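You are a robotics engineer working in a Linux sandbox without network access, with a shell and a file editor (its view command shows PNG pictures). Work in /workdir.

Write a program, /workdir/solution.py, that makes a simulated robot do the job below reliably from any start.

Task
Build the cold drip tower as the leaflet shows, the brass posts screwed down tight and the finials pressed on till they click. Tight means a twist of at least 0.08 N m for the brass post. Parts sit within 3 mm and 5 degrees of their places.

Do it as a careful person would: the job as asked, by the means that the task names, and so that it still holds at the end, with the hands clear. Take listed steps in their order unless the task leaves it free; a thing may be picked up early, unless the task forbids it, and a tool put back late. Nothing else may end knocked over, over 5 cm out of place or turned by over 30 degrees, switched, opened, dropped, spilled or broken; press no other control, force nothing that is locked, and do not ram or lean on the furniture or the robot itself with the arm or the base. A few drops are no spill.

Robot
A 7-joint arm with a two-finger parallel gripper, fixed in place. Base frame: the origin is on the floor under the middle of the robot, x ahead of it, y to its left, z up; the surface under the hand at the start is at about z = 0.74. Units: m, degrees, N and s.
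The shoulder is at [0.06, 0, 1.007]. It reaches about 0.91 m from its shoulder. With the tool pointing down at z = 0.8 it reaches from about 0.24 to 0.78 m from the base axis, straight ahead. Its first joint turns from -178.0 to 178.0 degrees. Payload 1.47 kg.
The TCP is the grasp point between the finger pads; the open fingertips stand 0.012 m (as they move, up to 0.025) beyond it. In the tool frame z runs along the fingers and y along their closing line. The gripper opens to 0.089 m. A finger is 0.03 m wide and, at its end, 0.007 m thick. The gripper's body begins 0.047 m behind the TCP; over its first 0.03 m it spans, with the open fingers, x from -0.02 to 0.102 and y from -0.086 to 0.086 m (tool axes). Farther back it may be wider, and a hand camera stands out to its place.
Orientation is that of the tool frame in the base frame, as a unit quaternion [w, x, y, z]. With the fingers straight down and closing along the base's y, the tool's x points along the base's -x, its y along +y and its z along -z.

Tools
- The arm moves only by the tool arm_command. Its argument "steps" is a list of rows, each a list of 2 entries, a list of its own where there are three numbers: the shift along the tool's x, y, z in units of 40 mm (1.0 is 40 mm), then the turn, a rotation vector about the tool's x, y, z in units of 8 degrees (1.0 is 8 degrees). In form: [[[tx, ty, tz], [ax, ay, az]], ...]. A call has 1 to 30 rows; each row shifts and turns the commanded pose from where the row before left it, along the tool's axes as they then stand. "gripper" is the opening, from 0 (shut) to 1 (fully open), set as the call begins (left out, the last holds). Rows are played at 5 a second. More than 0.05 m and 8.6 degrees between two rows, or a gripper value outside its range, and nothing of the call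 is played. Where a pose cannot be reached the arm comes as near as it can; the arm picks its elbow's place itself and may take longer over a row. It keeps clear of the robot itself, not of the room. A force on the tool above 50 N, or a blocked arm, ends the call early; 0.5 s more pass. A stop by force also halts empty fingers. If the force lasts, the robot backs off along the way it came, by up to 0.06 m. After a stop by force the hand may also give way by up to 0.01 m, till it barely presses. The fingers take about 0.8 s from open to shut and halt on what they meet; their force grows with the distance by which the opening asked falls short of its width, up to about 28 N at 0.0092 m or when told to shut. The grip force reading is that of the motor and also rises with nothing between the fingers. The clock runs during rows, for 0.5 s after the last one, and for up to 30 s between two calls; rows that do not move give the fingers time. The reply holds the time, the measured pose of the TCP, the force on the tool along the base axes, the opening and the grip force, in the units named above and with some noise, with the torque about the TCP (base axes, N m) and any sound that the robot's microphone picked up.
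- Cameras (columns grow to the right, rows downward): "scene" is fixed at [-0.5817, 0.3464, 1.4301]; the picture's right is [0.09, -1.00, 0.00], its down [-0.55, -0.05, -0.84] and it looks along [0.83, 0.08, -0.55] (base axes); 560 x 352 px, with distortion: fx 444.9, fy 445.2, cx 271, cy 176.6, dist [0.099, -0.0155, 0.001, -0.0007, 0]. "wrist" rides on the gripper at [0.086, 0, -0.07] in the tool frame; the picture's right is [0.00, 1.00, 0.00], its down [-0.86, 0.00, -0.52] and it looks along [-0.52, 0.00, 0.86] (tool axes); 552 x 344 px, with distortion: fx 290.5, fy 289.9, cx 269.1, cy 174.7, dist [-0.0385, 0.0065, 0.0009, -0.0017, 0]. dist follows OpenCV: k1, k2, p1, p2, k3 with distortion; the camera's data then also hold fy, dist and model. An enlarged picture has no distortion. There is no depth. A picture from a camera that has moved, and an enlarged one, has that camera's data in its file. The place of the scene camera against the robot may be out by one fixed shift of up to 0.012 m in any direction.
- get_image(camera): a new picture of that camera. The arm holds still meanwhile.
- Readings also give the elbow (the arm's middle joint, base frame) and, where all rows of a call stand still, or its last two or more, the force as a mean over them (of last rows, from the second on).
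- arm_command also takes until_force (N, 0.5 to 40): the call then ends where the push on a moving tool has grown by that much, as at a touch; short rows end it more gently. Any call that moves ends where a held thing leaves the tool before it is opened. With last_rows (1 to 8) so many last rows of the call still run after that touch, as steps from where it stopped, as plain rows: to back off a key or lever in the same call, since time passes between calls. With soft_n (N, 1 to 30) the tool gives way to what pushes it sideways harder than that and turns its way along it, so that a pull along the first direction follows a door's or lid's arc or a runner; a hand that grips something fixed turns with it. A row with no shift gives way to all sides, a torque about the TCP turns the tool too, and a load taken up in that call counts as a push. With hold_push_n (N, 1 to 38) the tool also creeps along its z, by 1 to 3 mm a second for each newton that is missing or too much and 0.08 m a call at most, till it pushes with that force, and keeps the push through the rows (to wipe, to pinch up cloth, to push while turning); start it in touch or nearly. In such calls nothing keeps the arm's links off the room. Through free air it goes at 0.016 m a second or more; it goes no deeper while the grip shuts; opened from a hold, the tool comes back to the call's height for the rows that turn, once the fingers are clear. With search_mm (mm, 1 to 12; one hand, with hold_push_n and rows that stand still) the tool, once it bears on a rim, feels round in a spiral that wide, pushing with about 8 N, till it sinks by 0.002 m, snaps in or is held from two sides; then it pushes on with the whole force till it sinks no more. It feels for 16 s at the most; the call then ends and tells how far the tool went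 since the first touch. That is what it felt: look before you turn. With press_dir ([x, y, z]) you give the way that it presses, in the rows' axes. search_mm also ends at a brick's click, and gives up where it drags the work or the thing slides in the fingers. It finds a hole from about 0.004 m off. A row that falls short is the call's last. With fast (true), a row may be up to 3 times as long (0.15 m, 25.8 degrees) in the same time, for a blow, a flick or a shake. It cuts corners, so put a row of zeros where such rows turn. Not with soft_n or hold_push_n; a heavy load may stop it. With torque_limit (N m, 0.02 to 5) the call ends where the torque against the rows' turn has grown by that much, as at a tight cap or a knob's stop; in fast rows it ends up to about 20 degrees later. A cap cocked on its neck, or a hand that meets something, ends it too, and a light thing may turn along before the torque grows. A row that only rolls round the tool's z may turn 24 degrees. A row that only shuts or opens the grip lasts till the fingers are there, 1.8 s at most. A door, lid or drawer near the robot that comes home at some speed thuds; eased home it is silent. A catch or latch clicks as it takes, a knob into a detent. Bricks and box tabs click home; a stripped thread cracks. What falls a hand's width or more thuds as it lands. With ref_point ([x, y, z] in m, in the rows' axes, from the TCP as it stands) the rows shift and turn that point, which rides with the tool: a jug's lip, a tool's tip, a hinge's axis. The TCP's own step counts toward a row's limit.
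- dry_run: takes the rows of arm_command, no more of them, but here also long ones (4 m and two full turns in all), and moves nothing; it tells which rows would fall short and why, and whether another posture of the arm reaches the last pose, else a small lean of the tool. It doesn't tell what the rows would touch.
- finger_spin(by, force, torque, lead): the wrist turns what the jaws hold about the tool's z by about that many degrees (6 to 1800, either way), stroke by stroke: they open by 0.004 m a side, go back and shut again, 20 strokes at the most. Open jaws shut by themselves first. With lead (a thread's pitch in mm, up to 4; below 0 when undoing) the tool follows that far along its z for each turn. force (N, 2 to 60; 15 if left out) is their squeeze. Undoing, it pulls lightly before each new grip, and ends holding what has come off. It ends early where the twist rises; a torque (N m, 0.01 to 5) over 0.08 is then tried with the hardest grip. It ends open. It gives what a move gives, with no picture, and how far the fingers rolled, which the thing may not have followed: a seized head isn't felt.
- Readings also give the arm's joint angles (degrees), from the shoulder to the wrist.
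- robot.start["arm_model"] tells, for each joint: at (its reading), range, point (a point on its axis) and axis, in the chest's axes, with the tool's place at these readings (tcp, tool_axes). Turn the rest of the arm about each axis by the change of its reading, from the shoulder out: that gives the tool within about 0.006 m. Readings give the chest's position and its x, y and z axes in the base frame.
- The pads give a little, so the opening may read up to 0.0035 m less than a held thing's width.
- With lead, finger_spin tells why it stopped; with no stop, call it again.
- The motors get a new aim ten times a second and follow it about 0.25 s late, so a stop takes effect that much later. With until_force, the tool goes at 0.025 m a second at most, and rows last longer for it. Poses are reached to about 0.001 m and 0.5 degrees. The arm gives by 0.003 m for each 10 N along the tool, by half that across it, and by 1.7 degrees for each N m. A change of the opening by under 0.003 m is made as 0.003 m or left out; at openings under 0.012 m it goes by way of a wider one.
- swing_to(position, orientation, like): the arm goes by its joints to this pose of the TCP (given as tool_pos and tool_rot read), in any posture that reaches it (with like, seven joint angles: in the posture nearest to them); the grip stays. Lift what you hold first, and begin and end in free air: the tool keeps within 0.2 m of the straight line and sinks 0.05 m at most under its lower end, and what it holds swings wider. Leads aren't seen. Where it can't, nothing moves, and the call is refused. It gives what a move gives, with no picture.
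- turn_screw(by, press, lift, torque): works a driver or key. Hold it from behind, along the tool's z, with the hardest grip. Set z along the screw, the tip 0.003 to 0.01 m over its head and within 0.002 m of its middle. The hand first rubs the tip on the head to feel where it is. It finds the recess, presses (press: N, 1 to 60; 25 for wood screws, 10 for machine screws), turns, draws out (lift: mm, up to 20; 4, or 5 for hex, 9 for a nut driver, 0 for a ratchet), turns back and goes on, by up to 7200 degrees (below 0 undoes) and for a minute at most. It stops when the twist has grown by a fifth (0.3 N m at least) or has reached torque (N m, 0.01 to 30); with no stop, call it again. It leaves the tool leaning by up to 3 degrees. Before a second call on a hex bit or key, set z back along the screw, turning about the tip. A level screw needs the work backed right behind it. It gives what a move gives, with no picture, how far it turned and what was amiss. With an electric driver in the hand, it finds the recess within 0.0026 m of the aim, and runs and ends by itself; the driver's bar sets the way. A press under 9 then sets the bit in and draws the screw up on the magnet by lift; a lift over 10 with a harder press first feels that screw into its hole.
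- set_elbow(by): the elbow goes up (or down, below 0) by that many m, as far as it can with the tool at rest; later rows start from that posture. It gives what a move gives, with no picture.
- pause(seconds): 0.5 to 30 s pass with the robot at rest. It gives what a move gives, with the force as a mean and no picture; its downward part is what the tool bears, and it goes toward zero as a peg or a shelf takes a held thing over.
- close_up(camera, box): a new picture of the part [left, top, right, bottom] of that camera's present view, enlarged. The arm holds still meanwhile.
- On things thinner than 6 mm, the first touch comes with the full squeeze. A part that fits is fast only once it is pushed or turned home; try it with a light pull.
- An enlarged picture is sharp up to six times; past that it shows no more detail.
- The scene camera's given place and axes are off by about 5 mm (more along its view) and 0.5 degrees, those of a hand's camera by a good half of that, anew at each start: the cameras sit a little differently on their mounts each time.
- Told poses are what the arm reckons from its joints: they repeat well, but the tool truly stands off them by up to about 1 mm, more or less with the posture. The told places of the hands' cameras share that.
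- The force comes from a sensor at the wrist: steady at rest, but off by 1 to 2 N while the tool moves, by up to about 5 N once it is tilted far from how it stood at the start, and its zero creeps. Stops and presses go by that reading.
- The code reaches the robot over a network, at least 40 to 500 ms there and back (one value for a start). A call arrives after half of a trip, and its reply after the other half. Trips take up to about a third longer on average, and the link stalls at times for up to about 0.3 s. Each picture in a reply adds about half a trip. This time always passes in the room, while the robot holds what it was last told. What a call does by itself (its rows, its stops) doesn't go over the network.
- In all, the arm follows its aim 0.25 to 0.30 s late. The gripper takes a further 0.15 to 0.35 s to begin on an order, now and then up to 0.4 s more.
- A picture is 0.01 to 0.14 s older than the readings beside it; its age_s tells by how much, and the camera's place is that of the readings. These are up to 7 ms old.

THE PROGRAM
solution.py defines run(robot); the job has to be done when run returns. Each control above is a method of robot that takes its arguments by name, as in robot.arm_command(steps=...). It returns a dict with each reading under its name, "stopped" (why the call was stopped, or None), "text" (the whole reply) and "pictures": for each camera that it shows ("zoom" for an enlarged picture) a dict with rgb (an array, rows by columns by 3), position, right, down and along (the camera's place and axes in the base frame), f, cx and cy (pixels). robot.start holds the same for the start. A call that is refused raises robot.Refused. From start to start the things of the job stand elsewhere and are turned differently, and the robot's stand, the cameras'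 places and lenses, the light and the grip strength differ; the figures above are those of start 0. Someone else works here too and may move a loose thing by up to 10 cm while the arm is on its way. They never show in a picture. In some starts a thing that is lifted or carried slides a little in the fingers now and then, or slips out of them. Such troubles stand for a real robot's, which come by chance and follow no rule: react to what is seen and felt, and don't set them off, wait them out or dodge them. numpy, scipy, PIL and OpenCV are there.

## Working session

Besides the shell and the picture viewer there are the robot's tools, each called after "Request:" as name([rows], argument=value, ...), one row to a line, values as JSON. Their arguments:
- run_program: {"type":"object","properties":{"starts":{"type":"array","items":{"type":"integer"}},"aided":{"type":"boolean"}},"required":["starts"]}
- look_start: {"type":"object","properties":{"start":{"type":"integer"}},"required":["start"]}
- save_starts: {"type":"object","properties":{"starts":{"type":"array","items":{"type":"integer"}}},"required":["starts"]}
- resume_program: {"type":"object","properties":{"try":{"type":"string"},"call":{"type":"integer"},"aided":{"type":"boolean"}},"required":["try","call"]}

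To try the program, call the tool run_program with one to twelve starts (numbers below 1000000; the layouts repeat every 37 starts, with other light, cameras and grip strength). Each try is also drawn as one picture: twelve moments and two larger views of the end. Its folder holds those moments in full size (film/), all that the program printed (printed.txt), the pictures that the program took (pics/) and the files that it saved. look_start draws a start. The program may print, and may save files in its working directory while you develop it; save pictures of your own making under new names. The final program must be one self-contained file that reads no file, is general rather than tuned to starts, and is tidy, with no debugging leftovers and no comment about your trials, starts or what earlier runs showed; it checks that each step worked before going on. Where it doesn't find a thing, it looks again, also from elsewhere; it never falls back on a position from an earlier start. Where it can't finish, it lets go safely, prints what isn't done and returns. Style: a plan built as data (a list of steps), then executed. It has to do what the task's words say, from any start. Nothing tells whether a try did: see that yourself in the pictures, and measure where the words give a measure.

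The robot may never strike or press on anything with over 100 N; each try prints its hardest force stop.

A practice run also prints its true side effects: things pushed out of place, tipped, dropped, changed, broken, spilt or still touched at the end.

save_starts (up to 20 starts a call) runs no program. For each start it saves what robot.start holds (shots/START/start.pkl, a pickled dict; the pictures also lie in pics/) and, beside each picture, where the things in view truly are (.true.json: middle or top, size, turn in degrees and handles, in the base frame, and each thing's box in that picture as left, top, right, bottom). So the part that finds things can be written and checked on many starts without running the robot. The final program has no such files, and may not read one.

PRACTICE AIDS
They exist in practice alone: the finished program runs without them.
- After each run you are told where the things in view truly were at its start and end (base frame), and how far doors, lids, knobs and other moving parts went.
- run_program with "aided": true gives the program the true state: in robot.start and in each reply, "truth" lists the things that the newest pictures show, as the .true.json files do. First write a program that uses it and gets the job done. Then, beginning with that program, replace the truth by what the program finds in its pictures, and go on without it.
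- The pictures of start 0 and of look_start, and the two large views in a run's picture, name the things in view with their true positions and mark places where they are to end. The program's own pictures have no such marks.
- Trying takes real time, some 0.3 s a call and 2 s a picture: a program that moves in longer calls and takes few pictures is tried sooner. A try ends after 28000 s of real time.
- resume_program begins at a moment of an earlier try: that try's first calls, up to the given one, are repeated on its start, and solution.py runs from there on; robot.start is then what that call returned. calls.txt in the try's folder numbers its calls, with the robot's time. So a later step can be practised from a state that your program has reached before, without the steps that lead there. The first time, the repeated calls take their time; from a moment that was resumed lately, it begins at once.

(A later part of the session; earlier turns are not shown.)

```bash
cd /workdir && cat src/a_shapes.py src/b_vision.py
```

```text
"""Builds the cold drip tower of the leaflet.

The wrist camera finds every thing by matching the edges of a model of it. The steps of PLAN are then done
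one by one: look again, choose a hold that is free at both ends, carry, set down by touch, check.
Lengths are in metres and angles in degrees, except that shapes and holds are written in millimetres.
"""
from collections import Counter, namedtuple
from contextlib import suppress
from copy import copy
from dataclasses import dataclass, replace
from functools import cache, cached_property
from itertools import product

import cv2
import numpy as np
from scipy.ndimage import maximum_filter1d, uniform_filter1d
from scipy.spatial.transform import Rotation, Slerp

cv2.setNumThreads(1)

MM = 0.001
TABLE = 0.74
X, Y, Z = np.eye(3)


# ---------------------------------------------------------------- poses (4 x 4 matrices)

def shift(offset):
    pose = np.eye(4)
    pose[:3, 3] = offset
    return pose


def turn(axis, degrees=1.0):
    pose = np.eye(4)
    pose[:3, :3] = Rotation.from_rotvec(np.radians(degrees) * np.asarray(axis)).as_matrix()
    return pose


def inverse(pose):
    return np.linalg.inv(pose)


def carry(poses, points):
    """The points as moved by a pose, or by each of several."""
    return points @ np.swapaxes(poses[..., :3, :3], -1, -2) + poses[..., None, :3, 3]


def norm(vectors):
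    return np.linalg.norm(vectors, axis=-1)


def unit(vectors):
    return vectors / np.maximum(norm(vectors), 1e-12)[..., None]


def rotation_vector(start, end):
    return Rotation.from_matrix(start[:3, :3].T @ end[:3, :3]).as_rotvec(degrees=True)


def angle(a, b):
    return np.degrees(np.arccos(np.clip((unit(a) * unit(b)).sum(-1), -1, 1)))


def spread_out(items, count):
    """About that many of the items, from all over them."""
    return items[np.arange(len(items)) * 0.618 % 1 * len(items) < count]


def spaced(start, end, step):
    """Middles of equal pieces, none longer than step, of the line from start to end."""
    count = max(1, int(np.ceil(np.linalg.norm(np.subtract(end, start)) / step)))
    return np.linspace(start, end, 2 * count + 1)[1::2]


# ---------------------------------------------------------------- solids

class Outline:
    """Signed distance to closed plane curves, negative inside."""
    MARGIN = 100

    def __init__(self, loops):
        corners = np.vstack(loops)
        self.cell = max(0.25, np.ptp(corners, axis=0).max() / 500)
        self.low = corners.min(0) - self.MARGIN
        size = ((corners.max(0) + self.MARGIN - self.low) / self.cell).astype(int)
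        inside = np.zeros(size[::-1], np.uint8)
        cv2.fillPoly(inside, [np.int32(16 * (loop - self.low) / self.cell) for loop in loops], 1, shift=4)
        outer, inner = (cv2.distanceTransform(m, cv2.DIST_L2, 5) for m in (1 - inside, inside))
        self.table = np.float16((outer - inner + inside) * self.cell)

    def __call__(self, a, b):
        column, row = (((v / MM - low) / self.cell + 0.5).astype(int).clip(0, size - 1)
                       for v, low, size in zip((a, b), self.low, self.table.shape[::-1]))
        return self.table[row, column].astype(float) * MM


class Turned:
    """A body of revolution about z; the profile (r, z) runs with the material on its left.

    Each short piece of its edges is a row of four vectors: place, run, and the normals of the faces that meet.
    """

    def __init__(self, profile, place=np.eye(4), glass=False):
        profile = np.array(profile, float)
        self.place, self.glass = place, glass
        self.outline = Outline([profile, profile * [-1, 1]])
        step = np.clip(np.ptp(profile, axis=0).max() / 20, 1.5, 4)
        normals = unit(np.diff(profile, axis=0))[:, ::-1] * [1, -1]
        edges = []
        for corner, before, after in zip(profile[1:], normals, normals[1:]):
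            around = spaced(0, 2 * np.pi, min(step / corner[0], 0.4))
            level = self.swept([2 * np.pi * corner[0] / len(around), 0], around + np.pi / 2)
            edges.append([self.swept(corner, around), level, self.swept(before, around), self.swept(after, around)])
        around, half = np.radians(np.arange(0, 360, 7.5)), np.radians(3.75)
        for start, end, normal in zip(profile, profile[1:], normals):
            points = spaced(start, end, step)
            for point in points:
                edges.append([self.swept(point, around), self.swept((end - start) / len(points), around),
                              self.swept(normal, around - half), self.swept(normal, around + half)])
        self.edges = np.concatenate([np.stack(edge, 1) for edge in edges])

    @staticmethod
    def swept(point, around):
        return np.column_stack([point[0] * np.cos(around), point[0] * np.sin(around), point[1] + 0 * around])

    def distance(self, points):
        return self.outline(np.hypot(points[..., 0], points[..., 1]), points[..., 2])


class Slab:
    """A plate from z = 0 to its thickness; the loops (x, y) run with the material on their left."""

    def __init__(self, loops, thickness, place=np.eye(4)):
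        loops = [np.array(loop, float) for loop in loops]
        self.place, self.half, self.glass = place, thickness * MM / 2, False
        self.outline = Outline(loops)
        step = max(3, np.ptp(loops[0], axis=0).max() / 40)
        edges = []
        for loop in loops:
            corners = np.column_stack([loop, np.zeros(len(loop))])
            ends = np.roll(corners, -1, axis=0)
            normals = np.cross(unit(ends - corners), Z)
            for start, end, normal, before in zip(corners, ends, normals, np.roll(normals, 1, axis=0)):
                points, heights = spaced(start, end, step), spaced(0, thickness, step)
                for point in points:
                    edges.append([point, (end - start) / len(points), normal, -Z])
                    edges.append([point + thickness * Z, (end - start) / len(points), normal, Z])
                edges += [[start + z * Z, thickness / len(heights) * Z, before, normal] for z in heights]
        self.edges = np.array(edges)

    def distance(self, points):
        beside = self.outline(points[..., 0], points[..., 1])
        above = np.abs(points[..., 2] - self.half) - self.half
        return np.minimum(np.maximum(beside, above), 0) + np.hypot(beside.clip(0), above.clip(0))


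class Shape:
    """A solid made of pieces, and of faint ones that aren't looked for in pictures.

    It looks the same after a turn by `period` about z (0: after any turn).
    """

    def __init__(self, *pieces, faint=(), period=0):
        self.pieces, self.period = (*pieces, *faint), period
        edges = []
        for piece in pieces:
            placed = piece.edges @ piece.place[:3, :3].T
            placed[:, 0] = placed[:, 0] * MM + piece.place[:3, 3]
            edges.append(placed)
        self.points, self.ways, *self.normals = np.concatenate(edges).transpose(1, 0, 2)
        self.sharp = angle(*self.normals) > 35
        self.outward = unit(sum(self.normals))
        self.skin = self.points[np.unique(np.round(self.points / 0.006), axis=0, return_index=True)[1]]
        self.core = 0.35 * self.skin.mean(0) + 0.65 * spread_out(self.skin, 17)
        self.filling = 0.15 * self.skin.mean(0) + 0.85 * spread_out(self.skin, 50)
        self.height = self.points[:, 2].max()
        self.radius = norm(self.points[:, :2]).max()
        self.size = np.hypot(2 * self.radius, self.height)

    def distance(self, points, with_glass=True):
        return np.min([piece.distance((points - piece.place[:3, 3]) @ piece.place[:3, :3])
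                       for piece in self.pieces if with_glass or not piece.glass], axis=0)

    def resting(self, tilt):
        """Its pose on a level support at z = 0, with its middle over the origin."""
        pose = turn(Y, tilt) @ shift(-self.height / 2 * Z)
        return shift(-carry(pose, self.points)[:, 2].min() * Z) @ pose

    @cached_property
    def stable_tilts(self):
        """The tilts at which it stays on a level support; upright comes first."""
        tilts = [0]
        if not self.period:
            section = np.float32([norm(self.points[:, :2]), self.points[:, 2]]).T
            hull = cv2.approxPolyDP(cv2.convexHull(np.vstack([section, section * np.float32([-1, 1])])), 3e-4, True)
            mass = [0, self.skin[:, 2].mean()]
            for start, end in zip(hull[:, 0], np.roll(hull[:, 0], -1, axis=0)):
                way = unit(end - start)
                tilt = np.degrees(np.arctan2(abs(way[1]), way[0]))
                footing = min(way @ (mass - start), way @ (end - mass))
                if way[1] > -0.01 and way[0] < 0.99 and footing > 0.08 * self.resting(tilt)[2, 3]:
                    tilts.append(tilt)
        return tilts

    def yaws(self, tilt, step):
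        """Turns about the vertical, `step` apart, that give all the ways it can look at that tilt."""
        return spaced(0, self.period or (360 if 1 < tilt < 179 else 0), step)


@dataclass(eq=False)
class Thing:
    """A shape in a place; the origin of a part is the middle of its foot."""
    kind: str
    pose: np.ndarray

    @property
    def shape(self):
        return SHAPES[self.kind]

    @property
    def middle(self):
        return self.pose[:3, 3] + self.pose[:3, 2] * self.shape.height / 2

    @property
    def skin(self):
        return carry(self.pose, self.shape.skin)

    def distance(self, points, with_glass=True):
        return self.shape.distance((points - self.pose[:3, 3]) @ self.pose[:3, :3], with_glass)


def arc(radius, first, last, centre=(0, 0)):
    around = np.radians(spaced(first, last, min(20, 170 / radius)))
    return np.column_stack([np.cos(around), np.sin(around)]) * radius + centre


def rectangle(left, near, right, far):
    return [(left, near), (right, near), (right, far), (left, far)]


def pegs(radius, height, feet):
    peg = Turned([(0, 0), (radius, 0), (radius, height - 1), (radius - 1, height), (0, height)])
    for foot in feet:
        peg.place = shift(np.array(foot) * MM)
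        yield copy(peg)


def post(shoulder):
    top = shoulder + 23
    return Shape(Turned([(0, 14), (4.5, 14), (4.5, 0), (8.4, 0), (9, 0.6), (9, shoulder - 0.6), (8.4, shoulder),
                         (4, shoulder), (4, top - 2), (2.5, top), (0, top)]))


def yoke(bore):
    arm = np.vstack([arc(31.5, -60, -24.4), [(28.7, -13), (62, -13)], arc(13, -90, 90, (62, 0)),
                     [(62, 13), (28.7, 13)], arc(31.5, 24.4, 60)])
    thirds = [turn(Z, degrees)[:2, :2].T for degrees in (0, 120, 240)]
    holes = [arc(5, 360, 0, (62, 0)) @ third for third in thirds]
    return Shape(Slab([np.vstack([arm @ third for third in thirds]), arc(bore, 360, 0), *holes], 12), period=120)


CORNERS = [turn(Z, degrees) @ shift(62 * MM * X) for degrees in (0, 120, 240)]
SHAPES = {
    "base": Shape(Turned([(0, 0), (85, 0), (85, 22.5), (83.5, 24), (34.8, 24), (34.8, 30), (31, 30), (30, 24),
                          (0, 24)]),
                  *pegs(4, 13.2, [corner[:3, 3] / MM + 24 * Z for corner in CORNERS]), period=120),
    "rack": Shape(Slab([rectangle(-100, -95, 100, 95)], 12),
                  faint=pegs(3.7, 8, product((-70, 0, 70), (-65, 0, 65), [12])), period=180),
    "leaflet": Shape(Slab([rectangle(-210, 0, 210, 300)], 3, turn(X, 60)),
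                     Slab([rectangle(-210, 0, 210, 186)], 2), period=360),
    "robot": Shape(Turned([(0, 0), (70, 0), (70, 180), (95, 220), (95, 320), (0, 320)])),
    "cup": Shape(Turned([(0, 0), (30, 0), (30, 7), (16, 7), (16, 37), (10.5, 37), (10.5, 7), (0, 7)])),
    "brass post": post(88),
    "black post": post(105),
    "walnut yoke": yoke(17.7),
    "maple yoke": yoke(9.8),
    "flask": Shape(Turned([(0, 0), (26.5, 0), (28, 1.5), (28, 45.5), (20, 62), (20, 72), (17.3, 72), (17, 62),
                           (0, 62)])),
    "brew cylinder": Shape(Turned([(0, 0), (16.5, 0), (16.5, 15), (27, 15), (27, 69), (23.6, 69), (23.6, 19),
                                   (0, 19)], glass=True),
                           Turned([(27, 20), (27, 18), (27.5, 18), (27.5, 23), (27, 23), (27, 20)])),
    "sieve": Shape(Turned([(0, 0), (20.3, 0), (22, 2), (22, 34), (27, 34), (27, 43), (19.5, 43), (18.4, 42),
                           (18.2, 3), (0, 3)])),
    "spreader": Shape(Turned([(0, 0), (17.5, 0), (17.5, 8), (24, 8), (24, 17), (0, 17)])),
    "finial": Shape(Turned([(0, 12), (4.3, 12), (4.3, 1.2), (5.5, 0), (8.5, 0), (9, 0.5), (9, 12.5), (8.5, 12.5),
                            (10.5, 16.5), (10.5, 22), (8, 27), (3.5, 29), (0, 29)])),
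    "valve": Shape(Turned([(0, 0), (1.5, 0), (3, 13), (8, 13), (9, 14), (9, 30), (19, 30), (19, 38.4), (18.4, 39),
                           (6, 39), (6, 47.5), (4.5, 49), (0, 49)])),
    "water cylinder": Shape(Turned([(7, 5), (7, 0), (29, 0), (29, 10), (7, 10), (7, 5)]),
                            Turned([(29, 10), (29, 68), (26.3, 68), (26.3, 10)], glass=True)),
    "lid": Shape(Turned([(0, 0), (25, 0), (25, 6.6), (28.9, 6.6), (28.9, 11.8), (28, 13), (8, 13), (10, 19), (10, 27),
                         (8, 29), (0, 29)])),
}


# ---------------------------------------------------------------- the hand

FINGER = np.array([(0, 0), (8, 0), (8, -19), (13, -19), (14, -36), (24, -40), (34, -55), (34, -75), (0, -75)]) * MM
FINGER_HALF_WIDTH = 0.016
WIDEST = 0.089


def fingertip(opening):
    """How far the fingertips stand beyond the TCP: they swing on links of 55 mm."""
    return np.sqrt(0.055 ** 2 - (opening / 2 - 0.0089) ** 2) - 0.0294


def finger_sections(opening, outline, count):
    """Sections through both fingers, in the tool frame."""
    y, z = (outline + [opening / 2, fingertip(opening)]).T
    return np.array([np.column_stack([x + 0 * y, side * y, z]) for side in (-1, 1)
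                     for x in np.linspace(-FINGER_HALF_WIDTH, FINGER_HALF_WIDTH, count)])


# ---------------------------------------------------------------- pictures

class View:
    """An undistorted picture of the wrist camera; `mount` corrects the camera's told place."""

    def __init__(self, picture, tool, opening, mount):
        self.rgb = np.uint8(picture["rgb"])
        self.f, self.centre = picture["f"], np.array([picture["cx"], picture["cy"]])
        self.told, self.mount = camera_pose(picture), mount
        self.pose = self.told @ mount
        self.fields = {}
        blocked = np.ones(self.rgb.shape[:2], np.uint8)
        blocked[3:-3, 3:-3] = 0
        grown = FINGER + 0.001 * np.sign(FINGER - [0.004, -0.01])
        for section in carry(tool, finger_sections(opening, grown, 17)):
            cv2.fillPoly(blocked, [np.int32(self.project(section))], 1)
        self.open = cv2.dilate(blocked, np.ones((5, 5))) == 0

    @property
    def eye(self):
        return self.pose[:3, 3]

    def project(self, points):
        local = (points - self.eye) @ self.pose[:3, :3]
        return local[..., :2] / local[..., 2:].clip(0.01) * self.f + self.centre

    def across(self, points, ways):
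        """Vectors in the picture, square to the edges that run through these points and as long as they look."""
        return (self.project(points + MM * ways) - self.project(points))[:, ::-1] * [1, -1]

    def pixel_size(self, point):
        return max(0.01, (point - self.eye) @ self.pose[:3, 2]) / self.f

    def shows(self, points):
        return lookup(self.open, self.project(points))

    def edge_field(self, scale):
        """Per pixel: the doubled direction of its edge, as long as the edge is clear, and whether it is in sight."""
        if scale not in self.fields:
            small = cv2.resize(np.float32(self.rgb), None, fx=1 / scale, fy=1 / scale, interpolation=cv2.INTER_AREA)
            small = cv2.GaussianBlur(np.sqrt(small + 20), (0, 0), 0.7)
            small -= 0.6 * small.mean(2, keepdims=True)
            gx, gy = (cv2.Sobel(small, -1, *order, scale=0.125) for order in ((1, 0), (0, 1)))
            xx, yy, xy = (cv2.GaussianBlur((a * b).sum(2), (0, 0), 0.7) for a, b in ((gx, gx), (gy, gy), (gx, gy)))
            energy = xx + yy + 4 * np.percentile(xx + yy, 30) + 0.0015
            sight = cv2.resize(np.float32(self.open), small.shape[1::-1], interpolation=cv2.INTER_AREA) > 0.99
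            self.fields[scale] = np.int8(np.round(100 * np.dstack([xx - yy, 2 * xy, energy]) * (sight / energy)[..., None]))
        return self.fields[scale]

    def without(self, things):
        """The same view with the pixels of these things out of sight."""
        view, free = copy(self), np.uint8(self.open)
        for thing in things:
            if self.shows(thing.skin).any():
                cv2.fillConvexPoly(free, cv2.convexHull(np.int32(self.project(thing.skin) + 0.5)), 0)
        view.open = cv2.erode(free, np.ones((3, 3))) > 0
        return view

    @cached_property
    def soft(self):
        """The picture at half its size."""
        return cv2.pyrDown(self.rgb)


def colour(rgb):
    """The logarithms of green over red, of green over blue, and of green."""
    logs = np.log(rgb + np.float32(4))
    return logs[..., 1:2] - logs[..., [0, 2, 1]] * np.float32([1, 1, 0])


def camera_pose(picture):
    pose = shift(picture["position"])
    pose[:3, :3] = Rotation.from_matrix(np.column_stack([picture[k] for k in ("right", "down", "along")])).as_matrix()
    return pose


def lookup(image, pixels):
    column, row = ((pixels[..., i] + 0.5).astype(np.int32).clip(0, image.shape[1 - i] - 1) for i in (0, 1))
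    return image[row, column]


def stitched(whole, tiles):
    """The whole picture at twice its size, with the detail of the enlarged tiles."""
    sharp = dict(whole, f=2 * whole["f"], cx=2 * whole["cx"], cy=2 * whole["cy"])
    size = 2 * np.array(whole["rgb"].shape[1::-1])

    def laid(picture, image):
        scale = sharp["f"] / picture["f"]
        onto = [[scale, 0, sharp["cx"] - scale * picture["cx"]], [0, scale, sharp["cy"] - scale * picture["cy"]]]
        return cv2.warpAffine(np.float32(image), np.array(onto), size, flags=cv2.INTER_CUBIC)

    coarse = laid(whole, whole["rgb"])
    total, weights = 0.01 * coarse, 0.01
    for tile in tiles:
        inner = np.pad(np.ones(np.array(tile["rgb"].shape[:2]) - 6, np.uint8), 3)
        weight = laid(tile, cv2.distanceTransform(inner, cv2.DIST_C, 3).clip(0, 30))[..., None].clip(0)
        detail = laid(tile, tile["rgb"])
        total = total + weight * detail * (coarse * weight).sum((0, 1)) / (detail * weight).sum((0, 1))
        weights = weights + weight
    return dict(sharp, rgb=(total / weights + 0.5).clip(0, 255))


# ---------------------------------------------------------------- matching models to pictures

def hidden(points, eye, blockers):
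    rays, behind = unit(eye - points), np.zeros(len(points), bool)
    for blocker in blockers:
        reach = blocker.shape.size / 2
        nearest = ((blocker.middle - points) * rays).sum(1)
        near = (norm(points + nearest[:, None] * rays - blocker.middle) < reach) & (nearest > -reach) & ~behind
        if near.any():
            steps = (nearest[near, None] + spaced(-reach, reach, max(0.0025, reach / 25))).clip(0)
            depths = blocker.distance(points[near, None] + steps[..., None] * rays[near, None], with_glass=False)
            behind[near] = depths.min(1) < -0.0001
    return behind


def contour(thing, eye, blockers=(), most=400):
    """Points on the edges that the thing shows to the eye, and the edges' runs; those within its outline count less."""
    shape, axes = thing.shape, thing.pose[:3, :3]
    toward = (eye - thing.pose[:3, 3]) @ axes - shape.points
    first, second = (np.einsum("ij,ij->i", normals, toward) > 0 for normals in shape.normals)
    drawn = spread_out(np.flatnonzero((first != second) | (shape.sharp & first)), most)
    lifted = carry(thing.pose, shape.points[drawn] + 0.0006 * shape.outward[drawn])
    seen = ~hidden(lifted, eye, [thing, *(other for other in blockers if other is not thing)])
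    drawn, lifted = drawn[seen], lifted[seen]
    inner = (first & second)[drawn] | hidden(lifted, 2 * lifted - eye, [thing])
    return carry(thing.pose, shape.points[drawn]), shape.ways[drawn] @ axes.T * np.where(inner, 0.25, 1)[:, None]


def agreement(thing, views, blockers=(), offsets=np.zeros((1, 3)), slack=0.001, fewest=0.3):
    """For each shift of the thing: how well the pictures show its edges, from 0 (by chance) to 1.

    With less of it in sight than `fewest` whole contours, the value falls off.
    """
    total, sight = np.zeros((2, len(offsets)))
    for view in views:
        if not view.shows(thing.skin[::10]).any():
            continue
        points, ways = contour(thing, view.eye, blockers, 400 if len(offsets) < 30 else 130)
        if len(points) < 8:
            continue
        across, pixels = view.across(points, ways), view.project(points + offsets[:, None])
        (nx, ny), weights = unit(across).T, norm(across) / norm(across).sum() * lookup(view.open, pixels)
        scale = 2 ** (round(2 * np.log2(max(1, slack / view.pixel_size(thing.middle)))) / 2)
        doubled_x, doubled_y, clear = np.moveaxis(lookup(view.edge_field(scale), (pixels + 0.5) / scale - 0.5), -1, 0)
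        total += (weights * (doubled_x * (nx * nx - ny * ny) + doubled_y * (2 * nx * ny))).sum(1) / 100
        sight += (weights * clear).sum(1) / 100
    return total / np.maximum(sight, fewest)


def nearest_edges(view, pixels, across, reach):
    """How far along `across` the likeliest edge lies from each pixel, and how clear it is."""
    steps = np.arange(-int(2 * reach) - 4, int(2 * reach) + 5) / 2
    line = np.float32(pixels[:, None] + steps[:, None] * across[:, None])
    side = np.float32(across[:, None, ::-1] * [1, -1])
    colours = np.mean([cv2.remap(view.rgb, line + k * side, None, cv2.INTER_CUBIC) for k in range(-2, 3)], axis=0)
    colours = cv2.GaussianBlur(colours, (5, 1), 1.0)
    slope = norm(colours[:, 2:] - colours[:, :-2])
    before, middle, after = slope[:, :-2], slope[:, 1:-1], slope[:, 2:]
    places = steps[2:-2] + (before - after) / np.minimum(before - 2 * middle + after, -1e-6) / 4
    clear = np.where((middle >= before) & (middle > after), middle ** 2 / (middle ** 2 + 50), 0)
    best = np.argmax(clear * np.exp(-2 * (places.clip(-99, 99) / reach) ** 2), axis=1)
    rows = np.arange(len(best))
    return places[rows, best].clip(-reach, reach), clear[rows, best]


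def screw(values):
    return shift(values[:3]) @ turn(np.degrees(values[3:]))


def freedom(shifts, turns):
    """Spreads of a pose: along three axes in mm, about them in degrees."""
    return np.r_[np.multiply(shifts, MM), np.radians(turns)] + 1e-9


RIGID = freedom((0, 0, 0), (0, 0, 0))


def fit(things, views, spread, blockers=(), axes=np.eye(3), reaches=(3, 2, 1.3, 0.8, 0.6), mount_spread=RIGID):
    """Moves the things as one body onto the pictures' edges. Returns what the camera's mount is off by."""
    spreads, moved, mount = np.r_[spread, mount_spread], np.zeros(12), np.eye(4)
    for reach in reaches:
        frame = shift(np.mean([thing.middle for thing in things], axis=0))
        frame[:3, :3] = axes
        slopes, gaps, weights = [np.zeros((0, 12))], [[]], [[]]
        for view, thing in product(views, things):
            points, ways = contour(thing, view.eye, [*blockers, *things])
            shown = view.shows(points)
            if shown.sum() < 5:
                continue
            points, across = points[shown], unit(view.across(points[shown], ways[shown]))
            pixels, size = view.project(points), view.pixel_size(thing.middle)
            span = max(1.5, reach * MM / size)
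            gap, clear = nearest_edges(view, pixels, across, span)
            normal = np.column_stack([across, -(across * (pixels - view.centre)).sum(1) / view.f])
            pull = normal @ view.pose[:3, :3].T * (view.f / ((points - view.eye) @ view.pose[:3, 2]))[:, None]
            slopes.append(np.hstack([pull @ axes, np.cross(points - frame[:3, 3], pull) @ axes,
                                     -pull @ view.pose[:3, :3], -np.cross(points - view.eye, pull) @ view.pose[:3, :3]]))
            gaps.append(gap)
            weights.append(clear / (1 + (2.5 * gap / span) ** 2) / (1 + (0.0008 / size) ** 2))
        slope, gap, weight = np.vstack(slopes) * spreads, np.concatenate(gaps), np.concatenate(weights)
        step = np.linalg.solve(slope.T * weight @ slope + np.eye(12), slope.T * weight @ gap - moved / spreads) * spreads
        moved += step
        for thing in things:
            thing.pose = frame @ screw(step[:6]) @ inverse(frame) @ thing.pose
        mount = mount @ screw(step[6:])
        for view in views:
            view.pose = view.pose @ screw(step[6:])
    return mount
```

```bash
cd /workdir && cat src/c_search.py src/d_motion.py
```

```text
# ---------------------------------------------------------------- finding things

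# How many there are of each kind, in the order of the search; its colour against the table's; how much that varies.
Kind = namedtuple("Kind", "count colour spread")
KINDS = {
    "base": Kind(1, (-0.39, 0.02, -0.37), 1.2),
    "leaflet": Kind(1, (-0.19, -0.05, 0.41), 1.0),
    "rack": Kind(1, (-0.31, 0.17, 0.23), 1.0),
    "walnut yoke": Kind(1, (-0.38, 0.02, -0.33), 1.0),
    "maple yoke": Kind(1, (-0.29, 0.15, 0.33), 1.0),
    "spreader": Kind(1, (-0.12, -0.15, 0.48), 0.8),
    "flask": Kind(1, (-0.47, 0.41, -0.57), 1.3),
    "cup": Kind(1, (-0.34, 0.24, -0.14), 1.5),
    "lid": Kind(1, (-0.45, 0.15, -0.58), 1.5),
    "water cylinder": Kind(1, (-0.12, 0.08, -0.36), 1.6),
    "sieve": Kind(1, (-0.15, -0.13, -0.15), 1.3),
    "brew cylinder": Kind(1, (-0.03, -0.06, -0.12), 1.0),
    "black post": Kind(3, (-0.26, 0.04, -1.0), 1.2),
    "brass post": Kind(3, (-0.55, 0.89, -0.22), 1.7),
    "valve": Kind(1, (-0.40, 0.68, -0.11), 1.8),
    "finial": Kind(3, (-0.39, 0.71, -0.19), 1.6),
}
USUAL_TILTS = {"finial": [84, 0], "valve": [0, 60]}
SUPPORTS = {"rack": 0.012, "base": 0.024}
LEVEL = freedom((2, 2, 0), (0, 0, 4))
LYING = freedom((2, 2, 0.7), (3, 3, 5))
SEEN, FAINT, GONE = 0.5, 0.4, 0.12


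def grid(low, high, step, height=TABLE):
    xs, ys = (spaced(a, b, step * 1.0001) for a, b in zip(low, high))
    return np.stack(np.meshgrid(xs, ys, height, indexing="ij"), -1).reshape(-1, 3)


def overlap(first, second, depth=0.004):
    apart = norm(first.middle - second.middle)
    if apart > (first.shape.size + second.shape.size) / 2:
        return False
    return apart < 0.012 or min(first.distance(second.skin).min(), second.distance(first.skin).min()) < -depth


def in_sight(thing, views, blockers):
    """How many times over the views would show the thing."""
    probes = carry(thing.pose, thing.shape.core)
    return sum((view.shows(probes) & ~hidden(probes, view.eye, blockers)).mean() for view in views)


def settle(thing, views, known, reach, fewest):
    """Fits a loose thing to the views, a lying one also end for end; returns how well it then agrees."""
    views = [view for view in views if view.shows(thing.skin[::10]).any()]
    lying = abs(thing.pose[2, 2]) < 0.999
    pivot, spread = thing.skin.mean(0), (LYING if lying else LEVEL) * np.clip(len(views), 1, 2)
    rivals = [Thing(thing.kind, shift(pivot) @ turn(Z, yaw) @ shift(-pivot) @ thing.pose)
              for yaw in (0, 180)[:1 + lying]]
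    for rival in rivals:
        fit([rival], views, spread, known, reaches=np.geomspace(reach, 0.8, 7))
    values = [agreement(rival, views, known, fewest=fewest)[0] for rival in rivals]
    thing.pose = rivals[np.argmax(values)].pose
    return max(values)


def realign(thing, views, known, span):
    """Gets a fit that has caught on a neighbouring edge onto the right one, by trying all level shifts in that span."""
    offsets = grid([-span] * 2, [span] * 2, span / 4.5, 0)
    values = agreement(thing, views, known, offsets, span / 4) - 0.02 * norm(offsets) / span
    thing.pose = shift(offsets[values.argmax()]) @ thing.pose
    fit([thing], views, LEVEL, known, reaches=np.geomspace(span / 2 / MM, 0.6, 4))


def slid(thing, view, pinch, downs):
    """The held thing as the view shows it, and how well that agrees.

    It may have slid in one of the directions `downs`, or swung about the y axis of the frame `pinch`.
    """
    lengths, rough = np.arange(0, 0.024, 0.0008), []
    for swing, down in product(range(-32, 33, 2), downs):
        trial = Thing(thing.kind, pinch @ turn(Y, swing) @ inverse(pinch) @ thing.pose)
        costs = 0.04 + 4 * lengths + 0.006 * abs(swing)
        values = agreement(trial, [view], (), np.outer(lengths, down), 0.001) - costs
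        best = values.argmax()
        rough.append((values[best], costs[best], Thing(thing.kind, shift(lengths[best] * down) @ trial.pose)))
    matches = []
    for _, cost, trial in [(0, 0, copy(thing)), *sorted(rough, key=lambda match: -match[0])[:8]]:
        fit([trial], [view], freedom((0.2, 0.3, 0.2), (0.5, 0.8, 0.5)), (), pinch[:3, :3], (1.5, 1, 0.7, 0.5))
        matches.append((trial, agreement(trial, [view], slack=0.0005)[0] - cost))
    return max(matches, key=lambda match: match[1])


class Tabletop:
    """The green top as a set of pictures shows it."""

    def __init__(self, views):
        samples = colour(np.vstack([view.rgb[view.open][::200] for view in views]))
        self.colour = np.median(samples[samples[:, 0] > np.percentile(samples[:, 0], 80)], axis=0)
        for _ in range(3):
            self.colour = np.median(samples[self.green(samples)], axis=0)
        spots = grid((-0.4, -1), (1.1, 1), 0.01)
        mask = np.uint8(self.bare(spots, views)).reshape(150, 200)
        _, labels, stats, _ = cv2.connectedComponentsWithStats(cv2.morphologyEx(mask, cv2.MORPH_OPEN, np.ones((3, 3))))
        top = labels.ravel() == 1 + stats[1:, cv2.CC_STAT_AREA].argmax()
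        self.corners = cv2.boxPoints(cv2.minAreaRect(np.float32(spots[top, :2])))

    def green(self, colours):
        return norm((colours - self.colour) / [0.09, 0.22, 2]) < 1

    def bare(self, spots, views):
        """Whether most of the views that show each spot see the top there."""
        return 0 < sum(view.shows(spots) * (2 * self.green(colour(lookup(view.soft, view.project(spots) / 2))) - 1)
                       for view in views)

    def inset(self, spots):
        """How far the spots lie within the top's edge."""
        inward = unit(np.roll(self.corners, -1, axis=0) - self.corners)
        return np.min([(spots[..., :2] - corner) @ way for corner, way in zip(self.corners, inward)], axis=0)


class Search:
    """Looks through pictures for one kind of thing, resting on the table, the rack or the base.

    A thing that has fallen over catches the light differently, so its colour is given some leeway.
    """

    def __init__(self, kind, views, top, known, fallen=False):
        self.kind, self.shape, self.top, self.known = kind, SHAPES[kind], top, known
        self.leeway = 0.3 * fallen
        opaque = [thing for thing in known if not thing.shape.period and not thing.kind.endswith("cylinder")]
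        self.views = views = [view.without(opaque) for view in views]
        self.slack = np.clip(min(self.shape.size / 25, self.shape.radius / 4), 0.002, 0.013)
        self.fewest = min(1.2, 0.6 * len(views))
        self.share = 0.38 / KINDS[kind].spread
        self.masks = {view: view.open[::2, ::2] * (2 * np.int8(self.coloured(view.soft)) - 1) for view in views}

    def coloured(self, rgb):
        """Which pixels have the kind's colour; glaring ones have lost much of theirs, unless the kind is dark."""
        _, usual, spread = KINDS[self.kind]
        glare = np.interp(rgb.max(-1), (180, 250), (0, 1.3)) * (usual[2] > 0)
        return norm((colour(rgb) - self.top.colour - usual) / [0.13, 0.25, 0.7]) < spread + glare + self.leeway

    def find(self, centre, radius, tilts, count, least, rises=(0,)):
        """Up to `count` things within the radius of the centre, the best matches first."""
        leads = [lead for spots in self.patches(centre, radius, rises) for tilt in tilts
                 for lead in self.leads(spots, tilt)]
        leads.sort(key=lambda lead: -lead[0])
        matches, found, near = [], [], 0.6 * self.shape.radius + 0.005
        while leads and len(matches) < 6 + 6 * count + len(tilts):
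            same = [thing for _, thing in leads if norm(thing.middle - leads[0][1].middle) < near]
            leads = [lead for lead in leads if norm(lead[1].middle - same[0].middle) >= near]
            if not any(overlap(same[0], other, 0.008) for other in self.known if other.kind not in SUPPORTS):
                matches += [(settle(thing, self.views, self.known, 1.5 * self.slack / MM, self.fewest), thing)
                            for thing in same[:3]]
        matches.sort(key=lambda match: -match[0])
        self.matches = matches  #DEV
        for value, thing in matches:
            if value > least and len(found) < count and not any(overlap(thing, other) for other in self.known + found):
                realign(thing, self.views, self.known, np.clip(self.shape.size / 45, 0.002, 0.006))
                found.append(thing)
        return found

    def patches(self, centre, radius, rises):
        """The places to try, in sets so small that a thing looks alike all over each."""
        side = 40 * self.slack
        for middle in grid(centre[:2] - radius, centre[:2] + radius, side):
            spots = middle + grid([-side / 2] * 2, [side / 2] * 2, 1.5 * self.slack, 0)
            spots = spots[(norm(spots[:, :2] - centre[:2]) < radius) & (self.top.inset(spots) > -0.005)]
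            for thing in self.known:
                if thing.kind in SUPPORTS:
                    beside = thing.distance(spots + 0.006 * Z)
                    raised = spots[beside < 0.012] * (X + Y) + (thing.pose[2, 3] + SUPPORTS[thing.kind]) * Z
                    spots = np.vstack([spots[beside > 0], raised])
                elif len(spots) and norm(thing.middle - middle) < thing.shape.size + side:
                    spots = spots[thing.distance(spots + 0.006 * Z) > 0.004]
            spots = np.vstack([spots + rise * Z for rise in rises])
            if len(spots):
                yield spots[spots[:, 2] > TABLE - 0.002]

    def shares(self, spots, probes, views):
        """For each spot: the share of the probes in sight that have the kind's colour."""
        found = np.array([lookup(self.masks[view], view.project(spots[:, None] + probes) / 2) for view in views])
        return (found == 1).sum((0, 2)) / np.maximum((found != 0).sum((0, 2)), 0.6 * len(probes))

    def alike(self, spots, probes, views):
        return spots[self.shares(spots, probes, views) > self.share]

    def leads(self, spots, tilt):
        """Pairs of rough agreement, in edges and in colour, and thing."""
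        views = [view for view in self.views if view.shows(np.vstack([spots, spots + self.shape.height * Z])).any()]
        rest, yaws = self.shape.resting(tilt), self.shape.yaws(tilt, np.degrees(4 * self.slack / self.shape.size))
        if views and tilt and len(yaws) > 1:
            spots = self.alike(spots, carry(rest, self.shape.height / 2 * Z + 0.004 * np.eye(3)), views)
        for yaw in yaws if views and len(spots) else ():
            pose = turn(Z, yaw) @ rest
            here = self.alike(spots, carry(pose, self.shape.core), views)
            if not len(here):
                continue
            middle = here.mean(0)
            edges = agreement(Thing(self.kind, shift(middle) @ pose), views, (), here - middle, self.slack, self.fewest)
            here, edges = here[edges > 0.2], edges[edges > 0.2]
            values = edges + self.shares(here, carry(pose, self.shape.filling), views)
            for _ in range(3):
                if values.any():
                    best = here[values.argmax()]
                    yield values.max(), Thing(self.kind, shift(best) @ pose)
                    values[norm(here - best) < 2 * self.shape.radius] = 0


# ---------------------------------------------------------------- the arm and the room round it

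class Trouble(Exception):
    """Something did not go as meant; the step may be tried again."""


class Arm:
    """The arm's kinematics, for postures with the elbow up and the joints well within their ranges."""
    LOWEST = np.array([-170, -55, 0, 24, -110, 12, -180])
    HIGHEST = np.array([170, 100, 0, 158, 110, 155, 180])
    ROLL_LIMIT = 162

    def __init__(self, start):
        model, chest = start["arm_model"], np.array(start["chest axes"]).T
        self.at = np.array(model["at"])
        self.points = np.array(model["point"]) @ chest.T + start["chest position"]
        self.axes = unit(np.array(model["axis"]) @ chest.T)
        self.tcp = chest @ model["tcp"] + start["chest position"]
        self.tool_axes = Rotation.from_matrix(chest @ np.array(model["tool_axes"]).T).as_matrix()
        self.foot = np.r_[self.points[0, :2], TABLE]

    def forward(self, joints):
        """For each set of joint angles: the tool's pose, a point on each joint's axis, and those axes."""
        rotation, offset = np.tile(np.eye(3), (len(joints), 1, 1)), np.zeros((len(joints), 3))
        points, axes = [], []
        for point, axis, change in zip(self.points, self.axes, np.radians(joints - self.at).T[..., None, None]):
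            points.append(rotation @ point + offset)
            axes.append(rotation @ axis)
            skew = np.cross(np.eye(3), axis)
            rotation = rotation @ (np.eye(3) + np.sin(change) * skew + (1 - np.cos(change)) * (skew @ skew))
            offset = points[-1] - rotation @ point
        tools = np.tile(np.eye(4), (len(joints), 1, 1))
        tools[:, :3, :3], tools[:, :3, 3] = rotation @ self.tool_axes, rotation @ self.tcp + offset
        return tools, np.stack(points, 1), np.stack(axes, 1)

    def solve(self, tools):
        """Joint angles for the tool's poses, and whether they reach them (whatever the last joint's range)."""
        place, way, used = tools[:, :3, 3], tools[:, :3, 2], [0, 1, 3, 4, 5]
        wrist = place - 0.2 * way - self.foot
        joints = np.tile([0.0, 15, 0, 100, 0, 65, 0], (len(tools), 1))
        joints[:, 0] = np.degrees(np.arctan2(wrist[:, 1], wrist[:, 0]))
        for _ in range(16):
            now, points, axes = self.forward(joints)
            error = np.hstack([place - now[:, :3, 3], 0.3 * (way - now[:, :3, 2])])
            if np.abs(error).max(initial=0) < 1e-4:
                break
            slope = np.concatenate([np.cross(axes, now[:, None, :3, 3] - points),
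                                    0.3 * np.cross(axes, now[:, None, :3, 2])], 2)[:, used]
            step = np.linalg.solve(slope @ slope.transpose(0, 2, 1) + 1e-4 * np.eye(5), slope @ error[..., None])
            joints[:, used] += np.degrees(step / np.maximum(1, np.abs(step).max(1, keepdims=True) / 0.4))[..., 0]
            joints = joints.clip(self.LOWEST, self.HIGHEST)
        along_x, along_y, _ = np.einsum("nij,ni->jn", now[:, :3, :3], tools[:, :3, 0])
        joints[:, 6] = np.degrees(np.arctan2(along_y, along_x))
        return joints, norm(error) < 0.001

    def forearm(self, joints):
        """Balls (x, y, z, radius) that fill the forearm and the wrist."""
        _, points, axes = self.forward(joints)
        centres = [points[:, 4] - back * axes[:, 4] for back in np.arange(0.05, 0.36, 0.05)]
        centres += [points[:, 5] + side * axes[:, 5] for side in (-0.035, 0.035)]
        return np.dstack([np.stack(centres, 1), np.full((len(joints), len(centres)), 0.065)])


def hand_balls(opening):
    """Balls (x, y, z, radius) that fill the hand, in the tool frame."""
    rim = [(0, -40), (0, -32), (0, -24), (0, -16), (0, -8), (0, 0), (3.5, 0), (7.2, 0), (8, -7), (8, -14), (13, -19),
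           (13, -27), (14, -36)]
    pads = finger_sections(opening, np.array(rim) * MM, 5).reshape(-1, 3)
    half, tip = opening / 2 / MM, fingertip(opening) / MM
    quarter = [(6, half + 13, tip - 48, 13), (6, half + 22, tip - 60, 13), (0, 38 + 0.72 * half, -68, 19),
               (10, 8, -59, 14), (10, 25, -59, 14), (10, 42, -59, 14), (0, 25, -85, 33), (0, 15, -120, 42)]
    balls = [(x * a, y * b, z, r) for x, y, z, r in quarter for a in (-1, 1) for b in (-1, 1)]
    balls += [(0, 0, -160, 48), (0, 0, -200, 52), (0, 0, -245, 56), (0, 0, -280, 50), (62, 0, -98, 16)]
    balls += [(x, y, z, r) for x, z, r in ((88, -78, 25), (-47, -82, 21), (-47, -108, 21)) for y in (-7, 7)]
    return np.vstack([np.pad(pads, ((0, 0), (0, 1))), np.unique(balls, axis=0) * MM])


def gaps(arm, tools, balls, obstacles):
    """For each pose of the tool: its joint angles, whether it is reached, and the gaps to the table and obstacles."""
    joints, reached = arm.solve(tools)
    forearm = arm.forearm(joints)
    centres = np.hstack([carry(tools, balls[:, :3]), forearm[..., :3]])
    radii = np.hstack([np.tile(balls[:, 3], (len(tools), 1)), forearm[..., 3]])
    columns = [(centres[..., 2] - radii).min(1) - TABLE]
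    for obstacle in [Thing("robot", shift(arm.foot)), *obstacles]:
        distances = norm(centres - obstacle.middle) - obstacle.shape.size / 2 - radii
        near = distances < 0.04
        distances[near] = obstacle.distance(centres[near]) - radii[near]
        columns.append(distances.min(1))
    return joints, reached, np.column_stack(columns)


def paced(path, stride):
    """Poses along a path, one row apart, closer together at its ends."""
    path = np.array(path)
    rotations = Rotation.from_matrix(path[:, :3, :3])
    turned = np.degrees((rotations[:-1].inv() * rotations[1:]).magnitude())
    marks = np.r_[0, np.cumsum(np.maximum(norm(np.diff(path[:, :3, 3], axis=0)) / stride, turned / 8) + 1e-6)]
    sizes = np.r_[0.5, np.ones(int(marks[-1])), 0.5] if marks[-1] > 0.3 else np.ones(1)
    at = (np.cumsum(sizes) / sizes.sum() * marks[-1]).clip(0, marks[-1])
    poses = np.array([shift([np.interp(mark, marks, path[:, i, 3]) for i in range(3)]) for mark in at])
    poses[:, :3, :3] = Slerp(marks, rotations)(at).as_matrix()
    return list(poses)


def raised(arm, path, needed, balls, obstacles, floor):
    """The path as one arch, at least as high as needed and clear of the obstacles; None if the arm can't follow it."""
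    path = path.copy()
    for _ in range(30):
        arch = np.minimum(np.maximum.accumulate(needed), np.maximum.accumulate(needed[::-1])[::-1])
        path[:, 2, 3] = np.maximum(needed, uniform_filter1d(maximum_filter1d(arch, 3), 3))
        _, reached, gap = gaps(arm, path, balls, obstacles)
        short = np.maximum(floor - gap[:, 0], 0.02 * (gap[:, 2:] < 0.02).any(1))
        if short.max() < 0.001:
            return path if reached[1:].all() and gap[1:, 1].min() > 0 else None
        needed = np.where(short > 0, path[:, 2, 3] + short, needed)
    return None


def route(arm, start, joints, goal, balls, obstacles, floor):
    """Three legs (up, across, down) with the joints turning evenly, and as low as can be; or None."""
    (last,), (reached,) = arm.solve(goal[None])
    if not reached or abs(last[6]) > arm.ROLL_LIMIT + 8:
        return None
    path = arm.forward(np.linspace(joints, last, 3 + int(np.abs(last - joints) @ [9, 9, 3, 9, 4, 4, 2] / 20)))[0]
    path[0], path[-1] = start, goal
    heights = path[:, 2, 3]
    low = np.r_[heights[0], np.full(len(path) - 2, min(heights[0], heights[-1])), heights[-1]]
    for needed in (low, heights):
        if (across := raised(arm, path, needed, balls, obstacles, floor)) is not None:
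            return [[start, across[0]], across, [across[-1], goal]]
    return None


class Hand:
    """The robot's controls and its latest readings."""
    STILL = [[0, 0, 0], [0, 0, 0]]

    def __init__(self, robot):
        self.robot, self.reading = robot, robot.start
        self.arm = Arm(robot.start)
        self.lens = robot.start["pictures"]["wrist"]
        self.camera = inverse(self.tool) @ camera_pose(self.lens)
        self.mount, self.asked = np.eye(4), None

    def call(self, control, **arguments):
        try:
            reply = getattr(self.robot, control)(**arguments)
        except self.robot.Refused as refusal:
            raise Trouble(f"{control} was refused: {refusal}") from None
        self.reading = {**self.reading, **reply}
        self.calls = getattr(self, 'calls', 0) + 1  #DEV
        if 'heard' in reply['text']: log('   HEARD', reply.get('heard'), control)  #DEV
        return reply

    @property
    def tool(self):
        pose = shift(self.reading["tool_pos"])
        pose[:3, :3] = Rotation.from_quat(self.reading["tool_rot"], scalar_first=True).as_matrix()
        return pose

    @property
    def opening(self):
        return self.reading["opening"]

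    @property
    def joints(self):
        return np.array(self.reading["joint angles"])

    def rows(self, poses):
        return [[((after[:3, 3] - before[:3, 3]) @ before[:3, :3] / 0.04).tolist(),
                 (rotation_vector(before, after) / 8).tolist()] for before, after in zip([self.tool, *poses], poses)]

    def follow(self, legs, stride=0.045, **options):
        """Plays the legs and waits for the arm to settle; stops at the first call that ends early."""
        rows = self.rows([pose for leg in legs for pose in paced(leg, stride)]) + [self.STILL] * 2
        for first in range(0, len(rows), 30):
            reply = self.call("arm_command", steps=rows[first:first + 30], **options)
            if reply["stopped"]:
                break
        return reply

    def grip(self, opening):
        if opening != self.asked:
            self.call("arm_command", steps=[self.STILL] * 4, gripper=min(1.0, opening / WIDEST))
            self.asked = opening

    def raise_elbow(self):
        elbow = self.arm.forward(self.arm.solve(self.tool[None])[0])[1][0, 3]
        if norm(elbow - self.reading["elbow"]) > 0.035:
            self.call("set_elbow", by=0.3)

    def picture(self, middle=(0.5, 0.5), share=1.0):
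        """An undistorted picture of that share of the wrist camera's view."""
        size = np.array(self.lens["rgb"].shape[1::-1]) - 1
        share = np.clip(share, 1 / 6, 1)
        low = np.clip(np.subtract(middle, share / 2), 0, 1 - share)
        box = [int(edge) for edge in np.r_[low * size, (low + share) * size]]
        return self.call("close_up", camera="wrist", box=box)["pictures"]["zoom"]

    def view(self, things, margin=0.012):
        """A view enlarged on the things."""
        camera = self.tool @ self.camera
        local = (np.vstack([thing.skin for thing in things]) - camera[:3, 3]) @ camera[:3, :3]
        corners = np.vstack([(local[:, :2] + side) / local[:, 2:].clip(0.02) for side in (-margin, margin)])
        pixels = corners * self.lens["f"] + [self.lens["cx"], self.lens["cy"]]
        shares = (pixels / self.lens["rgb"].shape[1::-1]).clip(0, 1)
        picture = self.picture((shares.min(0) + shares.max(0)) / 2, np.ptp(shares, axis=0).max())
        return View(picture, self.tool, self.opening, self.mount)

    def wide_view(self):
        """All that the camera sees, in double detail."""
        whole, tiles = self.picture(), [self.picture(corner, 0.53) for corner in product((0, 1), (0, 1))]
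        return View(stitched(whole, tiles), self.tool, self.opening, self.mount)

    def looking(self, point, azimuth, slant, distance):
        """The tool's pose that puts the camera that far from the point, looking at it."""
        camera = shift(point) @ turn(Z, azimuth) @ turn(Y, slant) @ shift(distance * Z) @ turn(unit(X - Y), 180)
        return camera @ inverse(self.camera)
```

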